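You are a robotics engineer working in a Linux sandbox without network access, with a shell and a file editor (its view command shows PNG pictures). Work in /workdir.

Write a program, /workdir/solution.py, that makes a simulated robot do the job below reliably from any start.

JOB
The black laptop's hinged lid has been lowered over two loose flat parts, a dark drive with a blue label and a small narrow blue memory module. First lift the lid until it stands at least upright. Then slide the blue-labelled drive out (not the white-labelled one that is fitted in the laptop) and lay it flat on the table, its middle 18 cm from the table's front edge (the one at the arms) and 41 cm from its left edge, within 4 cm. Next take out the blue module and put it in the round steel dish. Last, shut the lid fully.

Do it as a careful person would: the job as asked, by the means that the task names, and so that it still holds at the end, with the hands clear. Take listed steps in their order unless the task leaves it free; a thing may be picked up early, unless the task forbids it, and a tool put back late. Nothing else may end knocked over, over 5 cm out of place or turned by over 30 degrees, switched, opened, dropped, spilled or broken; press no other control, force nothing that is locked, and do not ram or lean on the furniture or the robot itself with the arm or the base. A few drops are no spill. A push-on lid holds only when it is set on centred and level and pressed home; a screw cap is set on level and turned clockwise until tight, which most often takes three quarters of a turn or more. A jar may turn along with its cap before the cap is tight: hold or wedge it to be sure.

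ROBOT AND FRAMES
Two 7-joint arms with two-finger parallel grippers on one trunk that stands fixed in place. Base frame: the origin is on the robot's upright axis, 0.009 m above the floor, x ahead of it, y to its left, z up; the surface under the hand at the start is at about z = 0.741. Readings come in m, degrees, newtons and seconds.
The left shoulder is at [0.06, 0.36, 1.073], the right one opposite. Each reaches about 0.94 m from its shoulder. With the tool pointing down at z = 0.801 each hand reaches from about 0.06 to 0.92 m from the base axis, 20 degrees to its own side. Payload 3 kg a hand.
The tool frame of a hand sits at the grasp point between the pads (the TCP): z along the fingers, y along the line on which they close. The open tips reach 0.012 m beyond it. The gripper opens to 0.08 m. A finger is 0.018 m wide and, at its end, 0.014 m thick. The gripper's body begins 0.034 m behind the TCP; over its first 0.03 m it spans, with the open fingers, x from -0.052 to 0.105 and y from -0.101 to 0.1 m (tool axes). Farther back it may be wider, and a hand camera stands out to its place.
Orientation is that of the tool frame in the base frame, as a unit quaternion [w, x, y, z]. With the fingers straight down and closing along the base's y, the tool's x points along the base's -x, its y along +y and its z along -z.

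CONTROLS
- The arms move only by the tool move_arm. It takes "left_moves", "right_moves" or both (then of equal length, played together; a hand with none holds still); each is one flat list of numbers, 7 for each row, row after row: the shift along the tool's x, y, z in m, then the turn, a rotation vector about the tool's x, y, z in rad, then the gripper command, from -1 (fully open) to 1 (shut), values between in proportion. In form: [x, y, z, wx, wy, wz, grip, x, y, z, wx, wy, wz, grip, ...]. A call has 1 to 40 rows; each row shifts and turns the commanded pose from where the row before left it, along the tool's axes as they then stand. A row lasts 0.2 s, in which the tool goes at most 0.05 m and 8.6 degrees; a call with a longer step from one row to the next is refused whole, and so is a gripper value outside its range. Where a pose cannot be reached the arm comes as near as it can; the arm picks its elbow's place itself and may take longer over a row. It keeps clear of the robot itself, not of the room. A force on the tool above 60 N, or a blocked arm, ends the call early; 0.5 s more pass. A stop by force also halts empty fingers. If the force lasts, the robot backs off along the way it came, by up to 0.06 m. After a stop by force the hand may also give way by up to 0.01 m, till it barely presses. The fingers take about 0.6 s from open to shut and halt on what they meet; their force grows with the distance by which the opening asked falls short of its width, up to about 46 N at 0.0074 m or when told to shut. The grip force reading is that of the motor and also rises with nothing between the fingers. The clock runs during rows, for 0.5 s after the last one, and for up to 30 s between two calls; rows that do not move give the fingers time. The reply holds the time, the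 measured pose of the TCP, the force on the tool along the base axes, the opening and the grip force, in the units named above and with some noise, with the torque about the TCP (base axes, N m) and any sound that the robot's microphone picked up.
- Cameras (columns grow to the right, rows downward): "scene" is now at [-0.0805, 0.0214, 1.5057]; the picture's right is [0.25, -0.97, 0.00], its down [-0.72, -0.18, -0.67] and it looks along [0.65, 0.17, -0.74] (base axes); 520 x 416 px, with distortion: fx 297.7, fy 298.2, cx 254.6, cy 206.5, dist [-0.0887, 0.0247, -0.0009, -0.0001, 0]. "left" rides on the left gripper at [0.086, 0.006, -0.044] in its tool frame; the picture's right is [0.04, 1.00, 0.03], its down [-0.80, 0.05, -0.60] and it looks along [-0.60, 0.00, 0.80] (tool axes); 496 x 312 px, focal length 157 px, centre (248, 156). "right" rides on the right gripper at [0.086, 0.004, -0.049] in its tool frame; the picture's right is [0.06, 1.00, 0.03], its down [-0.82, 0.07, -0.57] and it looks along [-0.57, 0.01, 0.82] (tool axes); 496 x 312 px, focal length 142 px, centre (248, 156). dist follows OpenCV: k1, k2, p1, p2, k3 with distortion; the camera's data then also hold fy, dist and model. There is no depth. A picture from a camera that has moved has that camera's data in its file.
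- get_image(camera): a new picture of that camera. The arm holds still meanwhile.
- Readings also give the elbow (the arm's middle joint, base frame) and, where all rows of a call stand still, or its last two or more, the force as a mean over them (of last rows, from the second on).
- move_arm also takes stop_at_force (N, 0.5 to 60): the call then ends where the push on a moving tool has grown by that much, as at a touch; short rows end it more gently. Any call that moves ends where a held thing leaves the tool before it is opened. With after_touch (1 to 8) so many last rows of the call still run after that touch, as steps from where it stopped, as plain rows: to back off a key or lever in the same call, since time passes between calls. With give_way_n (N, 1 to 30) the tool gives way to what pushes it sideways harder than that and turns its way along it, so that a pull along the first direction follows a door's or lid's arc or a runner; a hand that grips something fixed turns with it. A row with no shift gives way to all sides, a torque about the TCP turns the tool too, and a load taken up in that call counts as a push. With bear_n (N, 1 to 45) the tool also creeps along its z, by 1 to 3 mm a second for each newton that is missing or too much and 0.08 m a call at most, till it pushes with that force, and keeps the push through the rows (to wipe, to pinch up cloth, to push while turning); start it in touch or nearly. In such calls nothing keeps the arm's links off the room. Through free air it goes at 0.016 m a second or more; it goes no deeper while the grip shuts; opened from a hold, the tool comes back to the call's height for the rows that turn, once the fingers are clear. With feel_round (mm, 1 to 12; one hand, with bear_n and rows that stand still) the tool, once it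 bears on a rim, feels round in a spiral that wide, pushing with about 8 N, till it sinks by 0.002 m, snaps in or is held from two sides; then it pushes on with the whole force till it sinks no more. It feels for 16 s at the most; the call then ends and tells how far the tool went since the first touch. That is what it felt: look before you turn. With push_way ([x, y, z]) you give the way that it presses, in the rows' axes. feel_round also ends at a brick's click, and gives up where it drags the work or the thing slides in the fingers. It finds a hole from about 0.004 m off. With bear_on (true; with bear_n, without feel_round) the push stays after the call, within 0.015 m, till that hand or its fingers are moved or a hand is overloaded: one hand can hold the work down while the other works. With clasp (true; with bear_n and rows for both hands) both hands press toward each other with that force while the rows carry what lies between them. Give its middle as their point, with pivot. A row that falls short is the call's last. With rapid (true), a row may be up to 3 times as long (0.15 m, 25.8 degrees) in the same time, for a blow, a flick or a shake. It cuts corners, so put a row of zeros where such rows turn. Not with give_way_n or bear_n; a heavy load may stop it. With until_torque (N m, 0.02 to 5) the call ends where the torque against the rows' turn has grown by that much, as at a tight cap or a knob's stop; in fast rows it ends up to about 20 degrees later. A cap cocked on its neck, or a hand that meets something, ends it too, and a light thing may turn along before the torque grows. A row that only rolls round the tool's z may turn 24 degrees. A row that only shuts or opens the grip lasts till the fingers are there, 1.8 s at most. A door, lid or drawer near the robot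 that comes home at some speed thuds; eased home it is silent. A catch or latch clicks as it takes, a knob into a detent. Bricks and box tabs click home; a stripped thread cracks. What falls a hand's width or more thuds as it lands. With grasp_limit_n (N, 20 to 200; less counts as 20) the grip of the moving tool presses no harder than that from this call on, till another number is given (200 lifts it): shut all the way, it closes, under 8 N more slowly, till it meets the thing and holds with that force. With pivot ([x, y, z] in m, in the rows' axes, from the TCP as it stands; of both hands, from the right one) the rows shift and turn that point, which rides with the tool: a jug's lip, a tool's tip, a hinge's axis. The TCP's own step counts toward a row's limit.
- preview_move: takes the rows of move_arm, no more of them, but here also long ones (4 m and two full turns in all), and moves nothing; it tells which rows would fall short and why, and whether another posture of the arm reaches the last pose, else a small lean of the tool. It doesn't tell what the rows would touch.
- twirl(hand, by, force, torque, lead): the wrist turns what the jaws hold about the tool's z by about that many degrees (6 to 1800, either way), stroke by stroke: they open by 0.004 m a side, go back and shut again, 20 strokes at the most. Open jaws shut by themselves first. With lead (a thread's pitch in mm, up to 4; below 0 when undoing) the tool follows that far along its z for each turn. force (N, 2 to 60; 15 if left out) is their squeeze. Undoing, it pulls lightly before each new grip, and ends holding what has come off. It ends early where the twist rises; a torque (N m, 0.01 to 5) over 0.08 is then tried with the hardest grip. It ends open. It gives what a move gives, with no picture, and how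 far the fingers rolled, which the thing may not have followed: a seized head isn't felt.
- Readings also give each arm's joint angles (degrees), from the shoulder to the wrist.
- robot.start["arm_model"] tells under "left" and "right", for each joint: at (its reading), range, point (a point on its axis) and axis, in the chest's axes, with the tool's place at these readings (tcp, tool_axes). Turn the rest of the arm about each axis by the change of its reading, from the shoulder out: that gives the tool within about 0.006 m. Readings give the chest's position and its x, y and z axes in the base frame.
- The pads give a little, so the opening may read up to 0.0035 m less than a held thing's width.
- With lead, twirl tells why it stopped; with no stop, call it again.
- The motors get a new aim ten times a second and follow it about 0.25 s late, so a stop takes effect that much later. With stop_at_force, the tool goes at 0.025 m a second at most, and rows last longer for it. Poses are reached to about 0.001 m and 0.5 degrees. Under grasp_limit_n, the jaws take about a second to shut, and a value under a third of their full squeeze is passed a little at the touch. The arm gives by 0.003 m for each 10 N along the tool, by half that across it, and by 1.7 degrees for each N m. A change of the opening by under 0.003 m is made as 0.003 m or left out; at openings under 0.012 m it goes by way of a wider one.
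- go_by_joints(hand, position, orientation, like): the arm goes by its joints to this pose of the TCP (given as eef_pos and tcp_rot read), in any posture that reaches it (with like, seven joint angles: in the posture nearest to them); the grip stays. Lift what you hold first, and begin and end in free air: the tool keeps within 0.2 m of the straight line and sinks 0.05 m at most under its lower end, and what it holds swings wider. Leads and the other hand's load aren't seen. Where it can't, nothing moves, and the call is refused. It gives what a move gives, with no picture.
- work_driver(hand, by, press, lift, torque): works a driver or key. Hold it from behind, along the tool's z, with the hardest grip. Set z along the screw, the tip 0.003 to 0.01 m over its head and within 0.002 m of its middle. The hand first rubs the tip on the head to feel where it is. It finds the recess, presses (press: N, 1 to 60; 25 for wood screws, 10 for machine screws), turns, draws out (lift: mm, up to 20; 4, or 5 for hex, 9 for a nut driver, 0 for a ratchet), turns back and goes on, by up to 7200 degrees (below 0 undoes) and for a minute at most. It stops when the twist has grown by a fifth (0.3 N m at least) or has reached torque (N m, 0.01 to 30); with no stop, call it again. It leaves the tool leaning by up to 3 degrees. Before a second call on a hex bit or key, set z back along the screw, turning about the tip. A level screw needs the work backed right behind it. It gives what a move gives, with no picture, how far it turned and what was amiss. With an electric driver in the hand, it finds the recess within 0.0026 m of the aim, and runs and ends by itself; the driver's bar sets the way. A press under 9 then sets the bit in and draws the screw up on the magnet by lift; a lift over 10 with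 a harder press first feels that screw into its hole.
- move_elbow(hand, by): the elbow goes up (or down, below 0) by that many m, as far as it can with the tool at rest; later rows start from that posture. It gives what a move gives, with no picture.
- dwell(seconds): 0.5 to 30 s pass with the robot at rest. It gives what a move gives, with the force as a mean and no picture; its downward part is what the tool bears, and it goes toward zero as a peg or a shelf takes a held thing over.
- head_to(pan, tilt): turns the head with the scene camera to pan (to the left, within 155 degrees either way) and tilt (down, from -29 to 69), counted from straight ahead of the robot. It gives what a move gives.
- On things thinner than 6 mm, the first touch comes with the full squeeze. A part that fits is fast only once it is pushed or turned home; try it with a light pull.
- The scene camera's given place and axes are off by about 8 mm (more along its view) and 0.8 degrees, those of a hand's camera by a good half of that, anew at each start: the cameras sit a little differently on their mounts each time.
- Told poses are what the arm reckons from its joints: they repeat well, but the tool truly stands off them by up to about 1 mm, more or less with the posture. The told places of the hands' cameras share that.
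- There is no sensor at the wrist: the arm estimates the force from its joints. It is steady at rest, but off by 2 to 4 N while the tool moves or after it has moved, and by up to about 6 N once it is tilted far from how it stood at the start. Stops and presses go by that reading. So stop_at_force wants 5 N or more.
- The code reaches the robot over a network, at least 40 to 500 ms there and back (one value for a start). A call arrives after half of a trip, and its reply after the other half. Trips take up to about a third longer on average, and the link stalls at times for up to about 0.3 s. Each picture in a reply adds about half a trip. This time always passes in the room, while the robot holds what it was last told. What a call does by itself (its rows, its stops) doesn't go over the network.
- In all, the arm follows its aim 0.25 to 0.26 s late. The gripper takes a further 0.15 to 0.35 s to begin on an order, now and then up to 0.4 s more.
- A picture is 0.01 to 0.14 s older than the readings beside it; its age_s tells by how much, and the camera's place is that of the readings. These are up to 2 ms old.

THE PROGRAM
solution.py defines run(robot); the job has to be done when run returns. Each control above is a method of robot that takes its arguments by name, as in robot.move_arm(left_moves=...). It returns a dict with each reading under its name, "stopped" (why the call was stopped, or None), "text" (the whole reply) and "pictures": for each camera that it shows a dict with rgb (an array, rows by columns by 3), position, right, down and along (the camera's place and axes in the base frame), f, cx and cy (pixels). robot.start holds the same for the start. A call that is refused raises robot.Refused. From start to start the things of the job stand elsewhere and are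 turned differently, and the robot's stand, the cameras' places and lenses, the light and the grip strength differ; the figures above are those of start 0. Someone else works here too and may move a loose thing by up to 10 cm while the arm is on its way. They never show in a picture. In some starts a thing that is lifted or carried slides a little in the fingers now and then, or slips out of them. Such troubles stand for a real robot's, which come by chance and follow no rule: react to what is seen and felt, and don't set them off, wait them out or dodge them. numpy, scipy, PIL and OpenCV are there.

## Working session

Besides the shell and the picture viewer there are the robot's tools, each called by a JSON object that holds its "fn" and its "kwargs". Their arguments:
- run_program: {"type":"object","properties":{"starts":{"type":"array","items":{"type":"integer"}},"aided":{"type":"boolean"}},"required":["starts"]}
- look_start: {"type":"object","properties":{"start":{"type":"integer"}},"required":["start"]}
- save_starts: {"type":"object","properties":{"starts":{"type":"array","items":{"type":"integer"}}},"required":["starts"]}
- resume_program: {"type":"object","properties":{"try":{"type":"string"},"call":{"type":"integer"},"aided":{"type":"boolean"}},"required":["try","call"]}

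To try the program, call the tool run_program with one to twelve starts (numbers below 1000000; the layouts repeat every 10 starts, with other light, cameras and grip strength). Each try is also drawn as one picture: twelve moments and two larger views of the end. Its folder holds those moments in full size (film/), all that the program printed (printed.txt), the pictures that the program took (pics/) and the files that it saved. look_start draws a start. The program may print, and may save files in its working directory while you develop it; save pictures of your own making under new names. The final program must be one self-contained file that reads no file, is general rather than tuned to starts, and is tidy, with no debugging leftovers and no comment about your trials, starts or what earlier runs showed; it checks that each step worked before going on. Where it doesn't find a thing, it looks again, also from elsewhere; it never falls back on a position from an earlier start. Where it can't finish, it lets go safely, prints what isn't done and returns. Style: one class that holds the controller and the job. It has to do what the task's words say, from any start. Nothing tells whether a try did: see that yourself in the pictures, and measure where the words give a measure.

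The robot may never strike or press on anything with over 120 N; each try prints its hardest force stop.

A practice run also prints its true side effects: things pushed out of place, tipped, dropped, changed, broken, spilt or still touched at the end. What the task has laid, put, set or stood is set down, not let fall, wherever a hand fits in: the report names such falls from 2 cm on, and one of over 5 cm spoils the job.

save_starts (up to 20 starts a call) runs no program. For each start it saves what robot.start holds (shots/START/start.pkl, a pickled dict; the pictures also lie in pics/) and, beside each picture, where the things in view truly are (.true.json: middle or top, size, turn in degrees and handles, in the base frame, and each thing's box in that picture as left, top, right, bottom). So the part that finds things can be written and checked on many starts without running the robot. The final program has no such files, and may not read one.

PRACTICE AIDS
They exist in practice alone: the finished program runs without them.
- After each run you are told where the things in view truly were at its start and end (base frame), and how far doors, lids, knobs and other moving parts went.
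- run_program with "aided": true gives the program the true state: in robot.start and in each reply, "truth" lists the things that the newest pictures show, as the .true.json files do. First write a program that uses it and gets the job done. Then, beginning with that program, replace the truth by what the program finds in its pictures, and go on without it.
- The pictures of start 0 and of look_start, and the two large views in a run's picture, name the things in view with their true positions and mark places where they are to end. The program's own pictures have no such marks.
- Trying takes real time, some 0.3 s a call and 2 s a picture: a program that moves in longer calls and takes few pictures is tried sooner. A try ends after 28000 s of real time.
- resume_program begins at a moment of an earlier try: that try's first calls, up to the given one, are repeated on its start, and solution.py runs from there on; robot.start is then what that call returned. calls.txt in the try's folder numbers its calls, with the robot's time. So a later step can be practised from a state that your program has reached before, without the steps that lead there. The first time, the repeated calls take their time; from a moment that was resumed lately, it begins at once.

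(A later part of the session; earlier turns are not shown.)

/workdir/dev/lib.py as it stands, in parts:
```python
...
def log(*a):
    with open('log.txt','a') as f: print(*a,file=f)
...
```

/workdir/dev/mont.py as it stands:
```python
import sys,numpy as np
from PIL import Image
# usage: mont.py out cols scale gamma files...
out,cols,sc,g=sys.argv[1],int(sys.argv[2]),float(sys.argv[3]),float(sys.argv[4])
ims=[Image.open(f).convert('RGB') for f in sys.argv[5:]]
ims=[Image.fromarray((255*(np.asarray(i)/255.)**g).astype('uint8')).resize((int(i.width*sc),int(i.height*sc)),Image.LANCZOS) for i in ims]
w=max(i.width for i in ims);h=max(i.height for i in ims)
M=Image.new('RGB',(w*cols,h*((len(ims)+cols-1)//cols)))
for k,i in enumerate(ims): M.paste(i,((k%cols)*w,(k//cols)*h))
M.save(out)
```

View /workdir/dev/m.png

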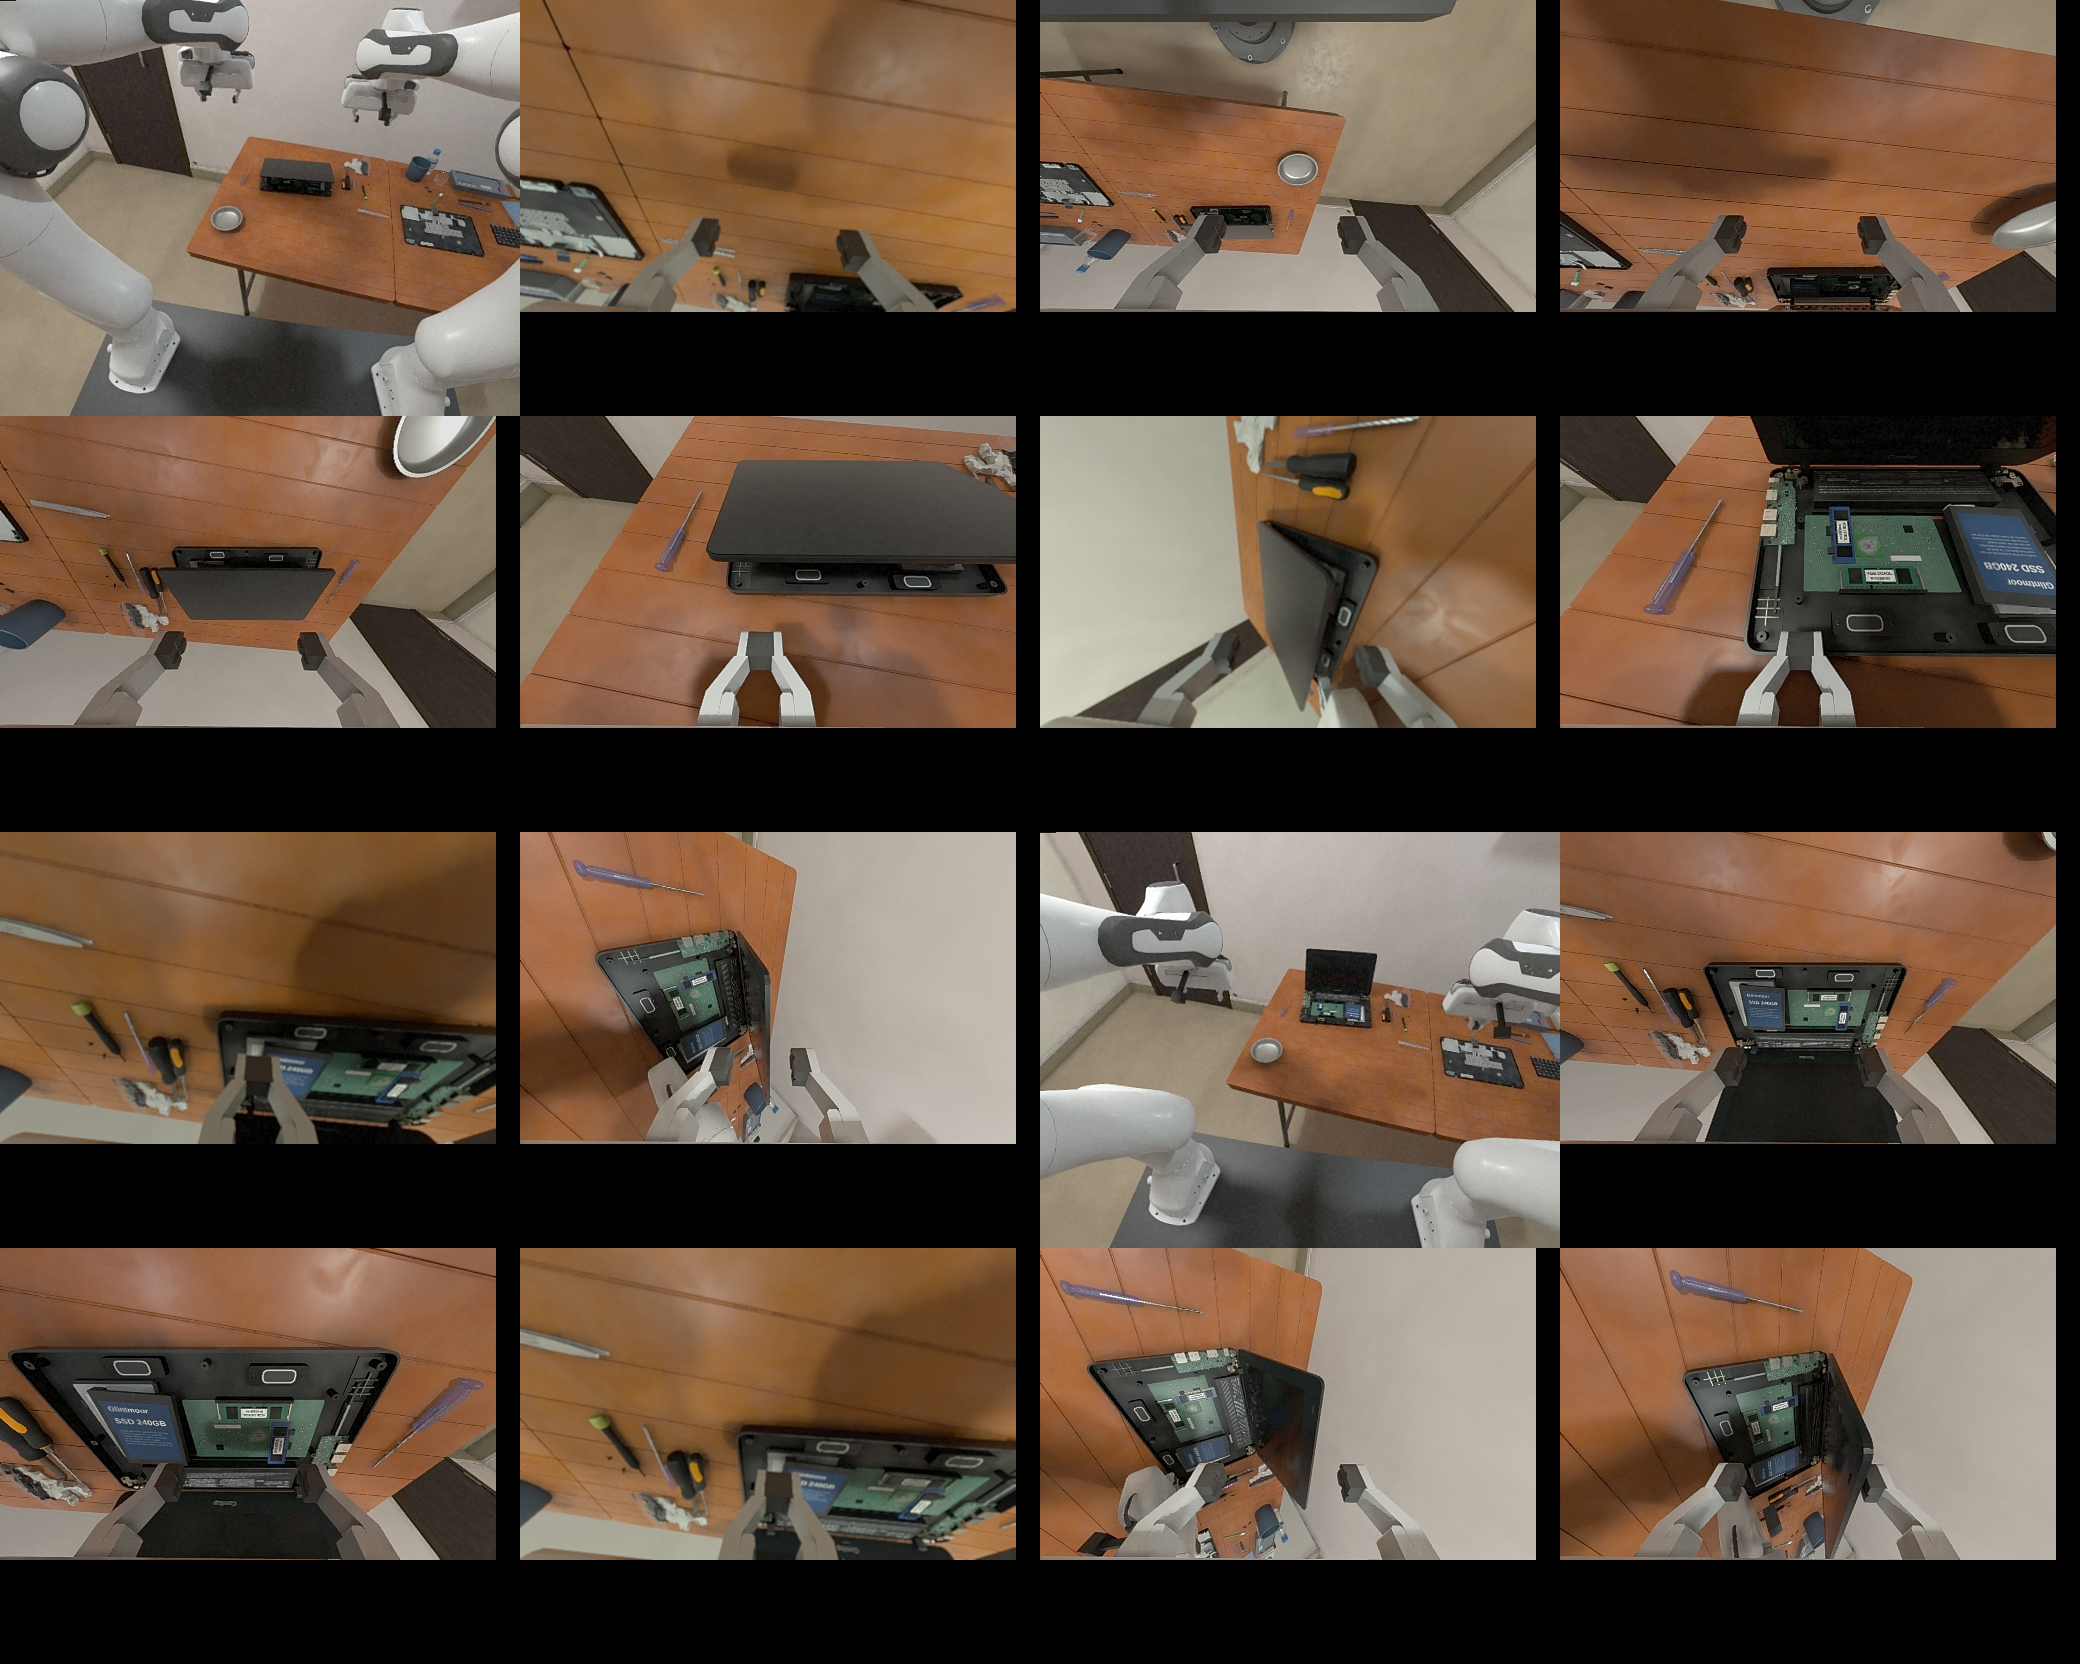

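{"fn": "run_program", "kwargs": {"starts": [10,1,4,5,6,7,8,9], "aided": true}}

```text
start 10: the program ran to its end; ended at 131 s after 64 calls; force stops 0; side effects: none; picture: runs/007_start10/film.png
truly, at the start (base frame, m): laptop screen lid middle [0.736, 0.161, 0.787], turned to 15.0 degrees (shut 0.0, open 130.0); solid state drive middle [0.745, 0.078, 0.755], turned 166.0 degrees; table front strip top [0.43, -0.286, 0.741], turned -83.0 degrees; steel screw dish middle [0.31, 0.231, 0.752], turned -64.0 degrees; clear purple screwdriver middle [0.658, 0.37, 0.746], turned 61.0 degrees; green socket board middle [0.694, 0.295, 0.75], turned -58.0 degrees; tweezer leaf middle [0.63, -0.122, 0.746], turned to -0.0 degrees (shut 0.0, open 3.0); steel tweezers middle [0.633, -0.118, 0.742], turned 52.0 degrees
truly, at the end (base frame, m): laptop screen lid middle [0.735, 0.161, 0.762], turned to 0.0 degrees (shut 0.0, open 130.0); table front strip top [0.43, -0.286, 0.741], turned -83.0 degrees; steel screw dish middle [0.31, 0.231, 0.752], turned -64.0 degrees; clear purple screwdriver middle [0.658, 0.37, 0.746], turned 61.0 degrees; old laptop keyboard middle [0.675, -0.446, 0.744], turned -29.0 degrees; keyboard ribbon fold middle [0.703, -0.369, 0.757], turned to -1.6 degrees (shut 0.0, open 80.0); laptop top case middle [0.677, -0.439, 0.745], turned -29.0 degrees; tweezer leaf middle [0.63, -0.122, 0.746], turned to -0.0 degrees (shut 0.0, open 3.0)
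truly, parts that move: laptop screen lid turns from 0 (shut) to 130 (open) degrees: 15 at the start, -0 to 102 on the way, 0 at the end; tweezer leaf turns from 0 (shut) to 3 (open) degrees: -0 at the start, -0 to -0 on the way, -0 at the end; keyboard ribbon fold turns from 0 (shut) to 80 (open) degrees: -1.6 at the start, -1.6 to -1.6 on the way, -1.6 at the end; keyboard ribbon end turns from 0 (shut) to 80 (open) degrees: -0 at the start, -0 to -0 on the way, -0 at the end; silver foil tape turns from 0 (shut) to 150 (open) degrees: -0 at the start, -0 to -0 on the way, -0 at the end

start 1: the program ran to its end; ended at 121 s after 64 calls; force stops 0; side effects: none; picture: runs/007_start1/film.png
truly, at the start (base frame, m): laptop screen lid middle [0.732, 0.068, 0.794], turned to 15.0 degrees (shut 0.0, open 130.0); solid state drive middle [0.727, -0.006, 0.763], turned -36.0 degrees; table front strip top [0.428, -0.358, 0.749], turned -85.0 degrees; steel screw dish middle [0.326, 0.219, 0.76], turned -105.0 degrees; clear purple screwdriver middle [0.606, 0.228, 0.754], turned 16.0 degrees; green socket board middle [0.711, 0.206, 0.758], turned -67.0 degrees; left laptop speaker middle [0.632, 0.091, 0.755], turned -67.0 degrees; memory module middle [0.675, 0.088, 0.756], turned -67.0 degrees; tweezer leaf middle [0.664, -0.202, 0.754], turned to -0.0 degrees (shut 0.0, open 3.0); steel tweezers middle [0.667, -0.198, 0.749], turned 52.0 degrees; yellow-capped precision screwdriver middle [0.743, -0.227, 0.754], turned 12.0 degrees
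truly, at the end (base frame, m): laptop screen lid middle [0.733, 0.067, 0.769], turned to 0.0 degrees (shut 0.0, open 130.0); table front strip top [0.428, -0.358, 0.749], turned -85.0 degrees; steel screw dish middle [0.326, 0.219, 0.76], turned -105.0 degrees; clear purple screwdriver middle [0.606, 0.228, 0.754], turned 16.0 degrees; old laptop keyboard middle [0.664, -0.522, 0.752], turned -62.0 degrees; tweezer leaf middle [0.664, -0.202, 0.754], turned to -0.0 degrees (shut 0.0, open 3.0); steel tweezers middle [0.667, -0.198, 0.749], turned 52.0 degrees; laptop top case middle [0.669, -0.518, 0.753], turned -62.0 degrees; keyboard ribbon fold middle [0.729, -0.473, 0.765], turned to -1.6 degrees (shut 0.0, open 80.0)
truly, parts that move: laptop screen lid turns from 0 (shut) to 130 (open) degrees: 15 at the start, -0 to 101.4 on the way, 0 at the end; tweezer leaf turns from 0 (shut) to 3 (open) degrees: -0 at the start, -0 to -0 on the way, -0 at the end; keyboard ribbon fold turns from 0 (shut) to 80 (open) degrees: -1.6 at the start, -1.6 to -1.6 on the way, -1.6 at the end

start 4: the program ran to its end; ended at 125 s after 64 calls; force stops 0; side effects: none; picture: runs/007_start4/film.png
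truly, at the start (base frame, m): laptop screen lid middle [0.739, -0.012, 0.794], turned to 15.0 degrees (shut 0.0, open 130.0); solid state drive middle [0.715, -0.097, 0.762], turned 65.0 degrees; table front strip top [0.396, -0.412, 0.748], turned -91.0 degrees; steel screw dish middle [0.459, 0.146, 0.76], turned -21.0 degrees; clear purple screwdriver middle [0.656, 0.215, 0.754], turned 12.0 degrees
truly, at the end (base frame, m): laptop screen lid middle [0.741, -0.011, 0.769], turned to 0.0 degrees (shut 0.0, open 130.0); table front strip top [0.396, -0.412, 0.748], turned -91.0 degrees; steel screw dish middle [0.459, 0.146, 0.76], turned -21.0 degrees; tweezer leaf middle [0.646, -0.28, 0.753], turned to -0.0 degrees (shut 0.0, open 3.0); steel tweezers middle [0.649, -0.276, 0.749], turned 46.0 degrees; clear purple screwdriver middle [0.656, 0.215, 0.754], turned 12.0 degrees; yellow-capped precision screwdriver middle [0.699, -0.328, 0.754], turned 37.0 degrees; old laptop keyboard middle [0.615, -0.597, 0.752], turned -81.0 degrees
truly, parts that move: laptop screen lid turns from 0 (shut) to 130 (open) degrees: 15 at the start, -0 to 99.9 on the way, 0 at the end; tweezer leaf turns from 0 (shut) to 3 (open) degrees: -0 at the start, -0 to -0 on the way, -0 at the end

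start 5: the program ran to its end; ended at 119 s after 64 calls; force stops 1, the hardest at 60 N; side effects: none; picture: runs/007_start5/film.png
truly, at the start (base frame, m): laptop screen lid middle [0.757, 0.078, 0.797], turned to 15.0 degrees (shut 0.0, open 130.0); solid state drive middle [0.746, -0.006, 0.766], turned -105.0 degrees; table front strip top [0.395, -0.325, 0.752], turned -90.0 degrees; steel screw dish middle [0.435, 0.113, 0.763], turned 167.0 degrees; tweezer leaf middle [0.645, -0.176, 0.757], turned to -0.0 degrees (shut 0.0, open 3.0); steel tweezers middle [0.649, -0.172, 0.752], turned 47.0 degrees; clear purple screwdriver middle [0.661, 0.292, 0.757], turned -19.0 degrees; green socket board middle [0.738, 0.216, 0.761], turned -68.0 degrees; right laptop speaker middle [0.695, -0.012, 0.758], turned -68.0 degrees; yellow-capped precision screwdriver middle [0.724, -0.23, 0.757], turned 35.0 degrees; long black and orange screwdriver middle [0.799, -0.124, 0.76], turned 2.0 degrees; thick black screwdriver middle [0.795, -0.141, 0.761], turned 6.0 degrees; left laptop speaker middle [0.656, 0.102, 0.758], turned -68.0 degrees; memory module middle [0.7, 0.098, 0.759], turned -68.0 degrees; slim pink screwdriver middle [0.756, -0.173, 0.755], turned -176.0 degrees; hard drive middle [0.765, -0.011, 0.758], turned -68.0 degrees
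truly, at the end (base frame, m): laptop screen lid middle [0.781, 0.112, 0.772], turned to 0.0 degrees (shut 0.0, open 130.0); table front strip top [0.395, -0.325, 0.752], turned -90.0 degrees; steel screw dish middle [0.435, 0.113, 0.763], turned 167.0 degrees; clear purple screwdriver middle [0.661, 0.292, 0.757], turned -19.0 degrees; old laptop keyboard middle [0.604, -0.522, 0.755], turned -81.0 degrees; laptop top case middle [0.61, -0.52, 0.756], turned -81.0 degrees; silver foil tape middle [0.639, -0.538, 0.758], turned to -0.0 degrees (shut 0.0, open 150.0); keyboard ribbon fold middle [0.682, -0.498, 0.768], turned to -1.6 degrees (shut 0.0, open 80.0); keyboard ribbon end middle [0.696, -0.493, 0.773], turned to -0.0 degrees (shut 0.0, open 80.0); tweezer leaf middle [0.645, -0.176, 0.757], turned to -0.0 degrees (shut 0.0, open 3.0); steel tweezers middle [0.649, -0.172, 0.752], turned 47.0 degrees
truly, parts that move: laptop screen lid turns from 0 (shut) to 130 (open) degrees: 15 at the start, 0 to 69 on the way, 0 at the end; tweezer leaf turns from 0 (shut) to 3 (open) degrees: -0 at the start, -0 to -0 on the way, -0 at the end; keyboard ribbon fold turns from 0 (shut) to 80 (open) degrees: -1.6 at the start, -1.6 to -1.6 on the way, -1.6 at the end; silver foil tape turns from 0 (shut) to 150 (open) degrees: -0 at the start, -0 to -0 on the way, -0 at the end; keyboard ribbon root turns from 0 (shut) to 80 (open) degrees: -1.8 at the start, -1.8 to -1.8 on the way, -1.8 at the end; keyboard ribbon end turns from 0 (shut) to 80 (open) degrees: -0 at the start, -0 to -0 on the way, -0 at the end

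start 6: the program ran to its end; ended at 142 s after 64 calls; force stops 0; side effects: none; picture: runs/007_start6/film.png
truly, at the start (base frame, m): laptop screen lid middle [0.778, 0.025, 0.801], turned to 15.0 degrees (shut 0.0, open 130.0); solid state drive middle [0.773, -0.072, 0.769], turned 144.0 degrees; table front strip top [0.444, -0.391, 0.756], turned -87.0 degrees; steel screw dish middle [0.402, 0.092, 0.767], turned 103.0 degrees; clear purple screwdriver middle [0.631, 0.199, 0.761], turned 34.0 degrees; tweezer leaf middle [0.705, -0.238, 0.761], turned to -0.0 degrees (shut 0.0, open 3.0); steel tweezers middle [0.705, -0.233, 0.756], turned 91.0 degrees
truly, at the end (base frame, m): laptop screen lid middle [0.784, 0.028, 0.776], turned to 0.0 degrees (shut 0.0, open 130.0); table front strip top [0.444, -0.391, 0.756], turned -87.0 degrees; steel screw dish middle [0.402, 0.092, 0.767], turned 103.0 degrees; clear purple screwdriver middle [0.631, 0.199, 0.761], turned 34.0 degrees; tweezer leaf middle [0.705, -0.238, 0.761], turned to -0.0 degrees (shut 0.0, open 3.0); steel tweezers middle [0.705, -0.233, 0.756], turned 91.0 degrees; old laptop keyboard middle [0.681, -0.566, 0.759], turned -122.0 degrees
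truly, parts that move: laptop screen lid turns from 0 (shut) to 130 (open) degrees: 15 at the start, -0 to 97.7 on the way, 0 at the end; tweezer leaf turns from 0 (shut) to 3 (open) degrees: -0 at the start, -0 to -0 on the way, -0 at the end

start 7: the program ran to its end; ended at 135 s after 64 calls; force stops 1, the hardest at 84 N; side effects: speaker left tipped; speaker left was pushed out of place; picture: runs/007_start7/film.png
truly, at the start (base frame, m): laptop screen lid middle [0.785, 0.051, 0.795], turned to 15.0 degrees (shut 0.0, open 130.0); solid state drive middle [0.761, -0.022, 0.762], turned -167.0 degrees; table front strip top [0.434, -0.339, 0.749], turned -90.0 degrees; steel screw dish middle [0.486, 0.148, 0.76], turned 171.0 degrees; clear purple screwdriver middle [0.675, 0.286, 0.754], turned 12.0 degrees; tweezer leaf middle [0.643, -0.182, 0.754], turned to -0.0 degrees (shut 0.0, open 3.0); steel tweezers middle [0.647, -0.178, 0.75], turned 44.0 degrees; right laptop speaker middle [0.693, -0.008, 0.756], turned -91.0 degrees
truly, at the end (base frame, m): laptop screen lid middle [0.806, 0.057, 0.77], turned to 0.2 degrees (shut 0.0, open 130.0); table front strip top [0.434, -0.339, 0.749], turned -90.0 degrees; steel screw dish middle [0.486, 0.148, 0.76], turned 171.0 degrees; clear purple screwdriver middle [0.675, 0.286, 0.754], turned 12.0 degrees; old laptop keyboard middle [0.647, -0.522, 0.752], turned -66.0 degrees; tweezer leaf middle [0.643, -0.182, 0.754], turned to -0.0 degrees (shut 0.0, open 3.0); steel tweezers middle [0.647, -0.178, 0.75], turned 44.0 degrees; laptop top case middle [0.653, -0.518, 0.753], turned -66.0 degrees; keyboard ribbon fold middle [0.716, -0.478, 0.765], turned to -1.6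 degrees (shut 0.0, open 80.0); keyboard ribbon end middle [0.729, -0.47, 0.771], turned to -0.0 degrees (shut 0.0, open 80.0); silver foil tape middle [0.685, -0.528, 0.755], turned to -0.0 degrees (shut 0.0, open 150.0)
truly, parts that move: laptop screen lid turns from 0 (shut) to 130 (open) degrees: 15 at the start, 0.1 to 15 on the way, 0.2 at the end; tweezer leaf turns from 0 (shut) to 3 (open) degrees: -0 at the start, -0 to -0 on the way, -0 at the end; keyboard ribbon fold turns from 0 (shut) to 80 (open) degrees: -1.6 at the start, -1.6 to -1.6 on the way, -1.6 at the end; keyboard ribbon end turns from 0 (shut) to 80 (open) degrees: -0 at the start, -0 to -0 on the way, -0 at the end; keyboard ribbon root turns from 0 (shut) to 80 (open) degrees: -1.8 at the start, -1.8 to -1.8 on the way, -1.8 at the end; silver foil tape turns from 0 (shut) to 150 (open) degrees: -0 at the start, -0 to -0 on the way, -0 at the end

start 8: the program ran to its end; ended at 119 s after 64 calls; force stops 0; side effects: laptop was pushed out of place; picture: runs/007_start8/film.png
truly, at the start (base frame, m): laptop screen lid middle [0.772, 0.025, 0.792], turned to 15.0 degrees (shut 0.0, open 130.0); solid state drive middle [0.728, -0.052, 0.76], turned -77.0 degrees; table front strip top [0.444, -0.38, 0.746], turned -88.0 degrees; steel screw dish middle [0.466, 0.23, 0.758], turned 151.0 degrees; tweezer leaf middle [0.676, -0.224, 0.751], turned to -0.0 degrees (shut 0.0, open 3.0); steel tweezers middle [0.68, -0.22, 0.747], turned 46.0 degrees; clear purple screwdriver middle [0.658, 0.225, 0.751], turned 6.0 degrees; right laptop speaker middle [0.682, -0.036, 0.753], turned -89.0 degrees
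truly, at the end (base frame, m): laptop screen lid middle [0.819, 0.057, 0.767], turned to -0.0 degrees (shut 0.0, open 130.0); table front strip top [0.444, -0.38, 0.746], turned -88.0 degrees; steel screw dish middle [0.466, 0.23, 0.758], turned 151.0 degrees; clear purple screwdriver middle [0.658, 0.225, 0.751], turned 6.0 degrees; old laptop keyboard middle [0.652, -0.553, 0.749], turned -115.0 degrees; tweezer leaf middle [0.676, -0.224, 0.751], turned to -0.0 degrees (shut 0.0, open 3.0); steel tweezers middle [0.68, -0.22, 0.747], turned 46.0 degrees
truly, parts that move: laptop screen lid turns from 0 (shut) to 130 (open) degrees: 15 at the start, -0 to 60.2 on the way, -0 at the end; tweezer leaf turns from 0 (shut) to 3 (open) degrees: -0 at the start, -0 to -0 on the way, -0 at the end

start 9: the program ran to its end; ended at 130 s after 64 calls; force stops 0; side effects: none; picture: runs/007_start9/film.png
truly, at the start (base frame, m): laptop screen lid middle [0.799, -0.05, 0.788], turned to 15.0 degrees (shut 0.0, open 130.0); solid state drive middle [0.774, -0.126, 0.757], turned -129.0 degrees; table front strip top [0.403, -0.416, 0.743], turned -97.0 degrees; steel screw dish middle [0.502, 0.139, 0.754], turned 114.0 degrees; clear purple screwdriver middle [0.67, 0.14, 0.748], turned 37.0 degrees; left laptop speaker middle [0.707, -0.004, 0.749], turned -81.0 degrees; green socket board middle [0.812, 0.089, 0.752], turned -81.0 degrees; memory module middle [0.749, -0.018, 0.75], turned -81.0 degrees; tweezer leaf middle [0.665, -0.311, 0.748], turned to -0.0 degrees (shut 0.0, open 3.0); steel tweezers middle [0.669, -0.308, 0.743], turned 40.0 degrees; right laptop speaker middle [0.719, -0.124, 0.749], turned -81.0 degrees
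truly, at the end (base frame, m): laptop screen lid middle [0.797, -0.049, 0.763], turned to -0.0 degrees (shut 0.0, open 130.0); table front strip top [0.403, -0.416, 0.743], turned -97.0 degrees; steel screw dish middle [0.502, 0.139, 0.754], turned 114.0 degrees; tweezer leaf middle [0.665, -0.311, 0.748], turned to -0.0 degrees (shut 0.0, open 3.0); steel tweezers middle [0.669, -0.308, 0.743], turned 40.0 degrees; keyboard ribbon end middle [0.666, -0.552, 0.764], turned to -0.0 degrees (shut 0.0, open 80.0); keyboard ribbon fold middle [0.656, -0.563, 0.759], turned to -1.6 degrees (shut 0.0, open 80.0)
truly, parts that move: laptop screen lid turns from 0 (shut) to 130 (open) degrees: 15 at the start, -0 to 101 on the way, -0 at the end; tweezer leaf turns from 0 (shut) to 3 (open) degrees: -0 at the start, -0 to -0 on the way, -0 at the end; keyboard ribbon end turns from 0 (shut) to 80 (open) degrees: -0 at the start, -0 to -0 on the way, -0 at the end; keyboard ribbon fold turns from 0 (shut) to 80 (open) degrees: -1.6 at the start, -1.6 to -1.6 on the way, -1.6 at the end
```

```bash
cd /workdir && cat > dev/lg.sh <<'E'
#!/bin/bash
sed 's/ \[\]$//; s/stopped in row \([0-9]*\)[^:]*: the force on the tool changed by as much.*/STOP\1/; s/, /,/g; s/left/L/; s/right/R/' $1/log.txt | sed -n "${2:-1,\$}p" | cut -c1-${3:-230}
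E
chmod +x dev/lg.sh; dev/lg.sh runs/007_start7 13,24; echo; dev/lg.sh runs/007_start5 17,37; echo;  dev/lg.sh runs/007_start8 17,37; for d in runs/006* runs/007*; do tail -1 $d/log.txt | cut -c30-; done
```

```text
t30.5 L p [0.63   0.1621 0.8068] err ([-0.7,-0.4,-0.5],0.1) F [-0.1,-1.9,1.5] w 0.0 36.1 q [5,32,15,123,-145,34,-26]  
    prehold 15.0 [0.878,0.05,0.766] [0.01,1.0,0.0]
t32.6 L p [0.6796 0.1623 0.7877] err ([-1.1,0.3,0.4],0.3) F [-1.2,-1.8,1.2] w 0.0 36.7 q [5,40,14,112,-145,30,-30]  
t34.8 L p [0.6817 0.1632 0.7756] err ([1.0,1.2,10.3],0.1) F [0.8,0.3,2.9] w 0.0 35.9 q [5,42,14,111,-146,32,-29] STOP7
t36.6 L p [0.6832 0.1621 0.7742] err None F [0.61,0.41,12.33] w 0.0 36.4 q [5,42,14,111,-146,32,-28]  
t41.1 R p [ 0.6708 -0.063   0.8709] err ([-0.4,-0.1,-0.8],0.4) F [0.9,-2.7,0.0] w 0.0801 0.0 q [71,47,-52,117,-44,-11,-2]  
    prelift 14.7 [0.878,0.05,0.766] [0.01,1.0,0.0]
t43.1 R p [ 0.7133 -0.0631  0.8294] err ([-0.3,0.3,0.2],0.3) F [-0.6,-2.0,-0.6] w 0.0801 0.0 q [62,55,-47,106,-42,-11,-2]  
t48.7 R p [ 0.8195 -0.0643  0.9684] err ([-0.2,0.1,0.7],0.5) F [-0.61,-2.09,-1.79] w 0.0801 0.0 q [34,42,-17,88,-36,12,-32]  thud,thud ['heard: thud,thud']
    half 0.2 [0.903,0.062,0.766] [-0.06,1.0,0.0]
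t54.0 R p [ 0.4196 -0.3608  1.0775] err ([-0.4,-0.8,-1.5],0.3) F [0.4,-1.5,0.6] w 0.0801 0.0 q [4,-34,-4,150,-2,64,2]  
t57.2 L p [0.5966 0.1615 0.9714] err ([-4.1,-1.3,-5.9],0.8) F [0.7,-1.4,0.3] w 0.0 35.5 q [6,6,13,133,-126,20,-42]  

t31.1 L p [0.62   0.1401 0.7766] err None F [5.2,7.22,12.94] w 0.0 35.5 q [9,39,20,120,-116,52,-32]   ['stops so far: 1,the hardest at 60 N']
t35.9 R p [ 0.6965 -0.0715  0.8753] err ([0.4,-0.2,0.6],0.2) F [0.6,0.9,-1.7] w 0.0801 0.1 q [28,37,-3,118,3,-20,-89]   ['stops so far: 1,the hardest at 60 N']
    prelift 14.7 [0.843,0.112,0.769] [-0.38,0.93,0.0]
t37.6 R p [ 0.735  -0.0551  0.8317] err ([-0.4,0.1,-0.5],0.4) F [1.4,0.6,-2.1] w 0.0801 0.0 q [28,48,-3,106,3,-19,-88]   ['stops so far: 1,the hardest at 60 N']
t42.9 R p [ 0.8301 -0.0132  0.9634] err ([-3.5,1.9,-7.3],0.7) F [-5.6,2.77,-13.73] w 0.0801 0.4 q [28,47,-4,82,5,7,-91]   ['stops so far: 1,the hardest at 60 N']
    half 59.3 [0.846,0.125,0.769] [-0.43,0.9,0.0]
t48.3 R p [ 0.4206 -0.3598  1.0845] err ([0.6,0.2,2.5],0.8) F [-0.6,-0.3,-1.6] w 0.0801 0.1 q [10,-35,-9,150,-6,64,5]   ['stops so far: 1,the hardest at 60 N']
t51.3 L p [0.5418 0.1093 0.9735] err ([-1.9,-0.2,-6.8],0.9) F [3.0,6.5,-3.4] w 0.0 36.1 q [9,4,27,137,-86,45,-53]   ['stops so far: 1,the hardest at 60 N']
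t53.5 L joints [ 0.0001 -0.0007  0.0001] [20.6,-9.5,-0.2,142.2,-24.2,34.7,-29.0] None
t56.5 R p [ 0.7041 -0.0643  0.8162] err ([1.9,-1.0,0.2],0.3) F [0.9,1.3,1.3] w 0.0 30.3 q [23,47,2,87,-2,46,4]   ['stops so far: 1,the hardest at 60 N']
    hold2 59.3 [0.846,0.125,0.769] [-0.43,0.9,0.0]
t57.3 R p [ 0.7029 -0.063   0.7867] err ([0.7,0.3,0.7],0.3) F [1.9,1.3,0.7] w 0.0 29.4 q [23,50,2,86,-2,44,4]   ['stops so far: 1,the hardest at 60 N']
t59.2 R p [ 0.7017 -0.0645  0.764 ] err ([-0.5,-1.2,-2.0],0.3) F [-0.2,1.3,0.3] w 0.0 30.2 q [23,52,2,86,-2,42,3]   ['stops so far: 1,the hardest at 60 N']
t60.8 R p [ 0.7017 -0.0645  0.7637] err None F [-8.15,-2.82,15.8] w 0.0 30.4 q [23,52,2,86,-2,42,3]   ['stops so far: 1,the hardest at 60 N']
t62.2 L p [0.6765 0.1692 0.9876] err ([0.3,0.1,-0.8],0.3) F [0.7,3.1,-2.2] w 0.0399 0.1 q [20,14,0,120,-73,29,13]   ['stops so far: 1,the hardest at 60 N']
    prepush 59.3 [0.846,0.125,0.769] [-0.43,0.9,0.0]
t63.2 L p [0.7155 0.185  0.9467] err ([0.0,-0.1,0.7],0.2) F [0.2,4.3,-4.3] w 0.0399 0.1 q [18,23,-3,113,-78,26,16]   ['stops so far: 1,the hardest at 60 N']
t67.8 L p [0.8391 0.2286 0.9873] err ([-3.5,-8.5,18.3],1.5) F [-9.6,-6.02,22.3] w 0.0392 0.0 q [8,36,2,90,-60,25,-9]   ['stops so far: 1,the hardest at 60 N']
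t70.8 L p [0.4225 0.362  1.0682] err ([2.5,2.0,-13.8],1.2) F [0.5,1.2,-1.3] w 0.0798 0.0 q [3,-33,-3,151,-3,62,3]   ['stops so far: 1,the hardest at 60 N']
t75.1 R p [ 0.4191 -0.3607  1.072 ] err ([-0.9,-0.7,-10.0],0.3) F [0.8,0.3,0.7] w 0.0 30.1 q [8,-34,-8,151,-5,63,4]   ['stops so far: 1,the hardest at 60 N']
    open 65.2 [0.875,0.134,0.769] [-0.24,0.97,0.0]

t32.0 L p [0.6671 0.133  0.7718] err None F [-0.39,1.17,11.77] w 0.0 46.5 q [8,42,14,112,-140,35,-30]  
t36.1 R p [ 0.6617 -0.0914  0.8711] err ([0.0,0.7,1.4],0.2) F [0.3,1.6,-1.3] w 0.08 0.0 q [72,47,-56,122,-38,-17,-10]  
    prelift 14.7 [0.865,0.027,0.764] [-0.02,1.0,0.0]
t37.6 R p [ 0.7035 -0.0916  0.8265] err ([-0.6,-0.4,-0.7],0.2) F [0.6,3.1,-0.6] w 0.08 0.1 q [63,55,-49,112,-36,-17,-10]  
t43.0 R p [ 0.8075 -0.0864  0.9636] err ([-2.7,2.7,-2.1],0.2) F [-6.36,5.49,-7.56] w 0.08 0.1 q [33,40,-18,94,-37,7,-33]  
    half 58.7 [0.875,0.042,0.764] [-0.1,0.99,0.0]
t48.4 R p [ 0.4223 -0.3615  1.0782] err ([2.3,-1.5,1.2],0.6) F [0.0,0.8,0.2] w 0.08 0.0 q [0,-34,0,150,-1,63,0]  
t51.4 L p [0.5825 0.1323 0.9706] err ([-1.9,0.9,-4.7],0.6) F [0.5,0.6,2.4] w 0.0 46.6 q [9,6,14,134,-117,23,-48]  
t54.6 L joints [ 0.0006 -0.0001  0.0003] [2.7,0.3,11.7,133.6,-12.2,27.1,-64.3] None
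t57.5 R p [ 0.6697 -0.0854  0.8122] err ([-0.5,1.5,1.2],0.2) F [-1.9,0.9,1.9] w 0.0 51.4 q [15,41,10,99,-10,41,29]  
    hold2 58.6 [0.874,0.042,0.764] [-0.1,0.99,0.0]
t58.6 R p [ 0.6704 -0.0877  0.7814] err ([0.2,-0.8,0.4],0.3) F [0.5,0.4,0.3] w 0.0 51.1 q [16,45,9,98,-10,38,29]  
t60.5 R p [ 0.6702 -0.0871  0.7609] err ([-0.0,-0.2,-0.1],0.3) F [-1.4,1.0,1.3] w 0.0 50.6 q [16,47,8,97,-11,37,30]  
t62.1 R p [ 0.6702 -0.087   0.7588] err None F [-6.39,-3.9,15.2] w 0.0 50.5 q [16,48,8,96,-11,37,29]  
t63.5 L p [0.7289 0.1386 0.9836] err ([-0.6,-0.7,0.2],0.5) F [-0.7,1.0,-0.8] w 0.04 0.0 q [21,23,-8,111,-72,9,-5]  
    prepush 58.6 [0.874,0.042,0.764] [-0.1,0.99,0.0]
t64.6 L p [0.7716 0.1395 0.9407] err ([-0.3,-0.7,-0.3],0.4) F [-2.0,0.8,0.5] w 0.04 0.1 q [21,34,-9,101,-72,7,-4]  
t69.2 L p [0.9088 0.1443 0.9663] err ([-0.5,1.4,2.3],1.0) F [-6.97,1.87,5.78] w 0.04 0.1 q [6,55,11,66,-47,22,-42]  
t72.7 L p [0.418  0.3545 1.0689] err ([-2.0,-5.5,-8.1],1.0) F [-0.3,0.0,-1.9] w 0.08 0.0 q [0,-34,0,152,0,61,1]  
t76.2 R p [ 0.4209 -0.3584  1.0711] err ([0.9,1.6,-5.9],0.4) F [-0.4,2.2,0.1] w 0.0 51.3 q [1,-33,0,151,0,63,1]  
    open 58.6 [0.913,0.039,0.764] [0.15,0.99,0.0]
, 'centre': [0.791, 0.061, 0.758], 'size': [0.068, 0.022, 0.003], 'yaw': -178.0, 'tilt': 2, 'foot_top_z': [0.755, 0.76]}
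, 'centre': [0.801, 0.068, 0.756], 'size': [0.068, 0.022, 0.003], 'yaw': 155.0, 'tilt': 2, 'foot_top_z': [0.754, 0.759]}
, 'centre': [0.713, 0.134, 0.757], 'size': [0.068, 0.022, 0.003], 'yaw': 16.0, 'tilt': 2, 'foot_top_z': [0.755, 0.76]}
, 'centre': [0.703, 0.223, 0.749], 'size': [0.068, 0.022, 0.003], 'yaw': -161.0, 'tilt': 2, 'foot_top_z': [0.747, 0.752]}
, 'centre': [0.736, 0.058, 0.757], 'size': [0.068, 0.022, 0.003], 'yaw': -176.0, 'tilt': 2, 'foot_top_z': [0.754, 0.759]}
, 'centre': [0.772, 0.184, 0.76], 'size': [0.068, 0.022, 0.003], 'yaw': 9.0, 'tilt': 2, 'foot_top_z': [0.758, 0.763]}
, 'centre': [0.765, 0.097, 0.764], 'size': [0.068, 0.022, 0.003], 'yaw': 18.0, 'tilt': 2, 'foot_top_z': [0.761, 0.766]}
, 'centre': [0.788, 0.125, 0.757], 'size': [0.068, 0.022, 0.003], 'yaw': -6.0, 'tilt': 2, 'foot_top_z': [0.755, 0.76]}
, 'centre': [0.837, 0.127, 0.755], 'size': [0.068, 0.022, 0.003], 'yaw': 155.0, 'tilt': 2, 'foot_top_z': [0.752, 0.757]}
, 'centre': [0.793, 0.02, 0.751], 'size': [0.068, 0.022, 0.003], 'yaw': -178.0, 'tilt': 2, 'foot_top_z': [0.749, 0.754]}
```

```bash
cd /workdir && dev/lg.sh runs/007_start5 1,17 400; grep -h -B1 " half " runs/00[67]*/log.txt | cut -c1-150; grep -h -A1 prehold runs/00[67]*/log.txt | head -0;  python3 dev/mont.py dev/m.png 3 1.3 0.7 $(for s in 7 5 8; do ls runs/007_start$s/pics/*.png | sed -n '9,11p'; done)
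```

```text
    first 15.0 [0.843,0.113,0.769] [-0.38,0.93,0.0]
t3.3 R p [ 0.4493 -0.201   0.8327] err ([-0.7,-1.0,0.7],0.2) F [1.9,0.2,1.0] w 0.0801 0.1 q [18,8,4,152,-2,19,24]  
t4.3 R p [ 0.4503 -0.1993  0.7807] err ([0.3,0.7,-1.3],0.1) F [0.9,0.1,0.6] w 0.0801 0.1 q [19,18,3,150,-4,12,26]  
t6.4 R p [ 0.4495 -0.2     0.7639] err ([-0.5,0.0,11.9],0.0) F [1.0,0.1,-1.0] w 0.0801 0.2 q [19,21,2,150,-5,9,26] stopped in row 8 (right hand): the force on the tool passed its limit at 60 N (the readings are from after the stop); the commanded pose is now the measured one  ['stops so far: 1,the hardest at 60 N','stopped in row 8 (right hand): the force on the tool passed its limit at 60 N (the 
table 0.752 [0.395,-0.325,0.752]
t8.8 R p [ 0.4211 -0.3602  1.082 ] err ([1.1,-0.2,0.0],0.2) F [2.7,0.4,-0.6] w 0.0801 0.1 q [6,-34,-6,150,-4,64,3]   ['stops so far: 1,the hardest at 60 N']
t11.1 L p [0.3294 0.2005 1.0518] err ([-0.6,0.5,-0.2],0.1) F [-1.0,1.0,-1.3] w 0.0801 0.0 q [15,-44,15,160,11,64,21]   ['stops so far: 1,the hardest at 60 N']
t14.5 L p [ 0.4196 -0.0805  0.8313] err ([-0.4,-0.5,-0.7],0.0) F [-1.1,-0.6,-0.6] w 0.0801 0.1 q [24,28,26,122,-22,34,66]   ['stops so far: 1,the hardest at 60 N']
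t17.9 L p [0.4205 0.3604 1.0822] err ([0.5,0.4,0.2],0.4) F [1.7,1.5,-2.3] w 0.0801 0.1 q [-2,-34,1,150,1,64,-1]   ['stops so far: 1,the hardest at 60 N']
t20.5 L p [0.6394 0.0302 0.9753] err ([0.1,0.4,-3.7],0.7) F [-1.4,1.7,-0.4] w 0.0801 0.1 q [14,27,18,96,-10,58,58]   ['stops so far: 1,the hardest at 60 N']
    laptop 15.0 [0.843,0.113,0.769] [-0.38,0.93,0.0]
t23.8 L joints [ 0.0002  0.0002 -0.0003] [11.7,7.1,24.3,136.8,-91.3,45.7,-47.7] None
t25.3 L p [0.5717 0.1215 0.8103] err ([0.3,0.6,-0.0],0.4) F [1.2,4.1,-2.7] w 0.0 35.9 q [10,31,24,128,-110,53,-32]   ['stops so far: 1,the hardest at 60 N']
    prehold 15.0 [0.843,0.113,0.769] [-0.38,0.93,0.0]
t27.5 L p [0.6172 0.1382 0.7911] err ([-0.5,-1.6,0.8],0.4) F [-0.5,5.3,-1.7] w 0.0 35.6 q [8,36,21,122,-115,50,-33]   ['stops so far: 1,the hardest at 60 N']
t29.6 L p [0.6184 0.1399 0.7779] err ([0.7,0.1,9.6],0.4) F [3.5,4.2,-3.6] w 0.0 35.4 q [9,38,20,121,-116,51,-32] STOP7
t31.1 L p [0.62   0.1401 0.7766] err None F [5.2,7.22,12.94] w 0.0 35.5 q [9,39,20,120,-116,52,-32]   ['stops so far: 1,the hardest at 60 N']
t43.3 right p [ 0.8254 -0.1247  0.9663] err ([-3.0, -0.0, -1.4], 0.3) F [-5.55, 0.81, -3.82] w 0.08 0.6 q [29, 40, -16, 94, -28, 5, -45]   []
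    half 63.5 [0.883, -0.007, 0.766] [-0.03, 1.0, 0.0]
--
t51.6 left p [0.8445 0.1043 0.9665] err ([0.1, 0.9, -0.2], 0.4) F [-2.11, 4.67, -1.22] w 0.08 0.0 q [21, 43, -4, 89, 2, 3, -88]   []
    half 64.9 [0.867, -0.023, 0.765] [0.28, 0.96, 0.0]
--
t42.8 right p [ 0.8086 -0.0232  0.9675] err ([-1.7, -0.0, -0.2], 0.0) F [-6.05, 0.76, -4.48] w 0.08 0.5 q [27, 42, -3, 90, 5, 2, -92]   []
    half 64.4 [0.818, 0.105, 0.766] [-0.4, 0.92, 0.0]
--
t47.4 right p [0.8267 0.0823 0.9579] err ([-0.7, 0.1, -1.8], 0.4) F [-3.99, 1.76, -5.51] w 0.08 0.1 q [31, 56, -1, 66, 6, 13, -97]   []
    half 64.2 [0.815, 0.211, 0.758] [-0.53, 0.85, 0.0]
--
t45.6 right p [ 0.7948 -0.1183  0.9671] err ([-0.8, 0.1, -0.6], 0.1) F [-2.59, 0.13, -3.83] w 0.0801 0.4 q [28, 36, -14, 103, -15, -2, -64]   []
    half 64.4 [0.831, 0.006, 0.766] [-0.19, 0.98, 0.0]
--
t42.9 right p [ 0.8301 -0.0132  0.9634] err ([-3.5, 1.9, -7.3], 0.7) F [-5.6, 2.77, -13.73] w 0.0801 0.4 q [28, 47, -4, 82, 5, 7, -91]   ['stops so fa
    half 59.3 [0.846, 0.125, 0.769] [-0.43, 0.9, 0.0]
--
t52.7 right p [ 0.8484 -0.0703  0.972 ] err ([-1.8, 1.1, -2.7], 0.4) F [-2.24, 0.28, -13.74] w 0.0801 0.0 q [22, 45, -2, 84, 5, 5, -92]   []
    half 62.2 [0.869, 0.061, 0.773] [-0.35, 0.93, 0.0]
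--
t48.7 right p [ 0.8195 -0.0643  0.9684] err ([-0.2, 0.1, 0.7], 0.5) F [-0.61, -2.09, -1.79] w 0.0801 0.0 q [34, 42, -17, 88, -36, 12, -32]  thud, thud
    half 0.2 [0.903, 0.062, 0.766] [-0.06, 1.0, 0.0]
--
t43.0 right p [ 0.8075 -0.0864  0.9636] err ([-2.7, 2.7, -2.1], 0.2) F [-6.36, 5.49, -7.56] w 0.08 0.1 q [33, 40, -18, 94, -37, 7, -33]   []
    half 58.7 [0.875, 0.042, 0.764] [-0.1, 0.99, 0.0]
--
t47.0 right p [ 0.8515 -0.1572  0.9614] err ([-1.5, 0.4, -0.3], 0.3) F [-2.98, -3.29, -3.5] w 0.08 0.1 q [22, 43, -9, 91, 0, 2, -82]   []
    half 64.2 [0.891, -0.034, 0.76] [-0.17, 0.99, 0.0]
```

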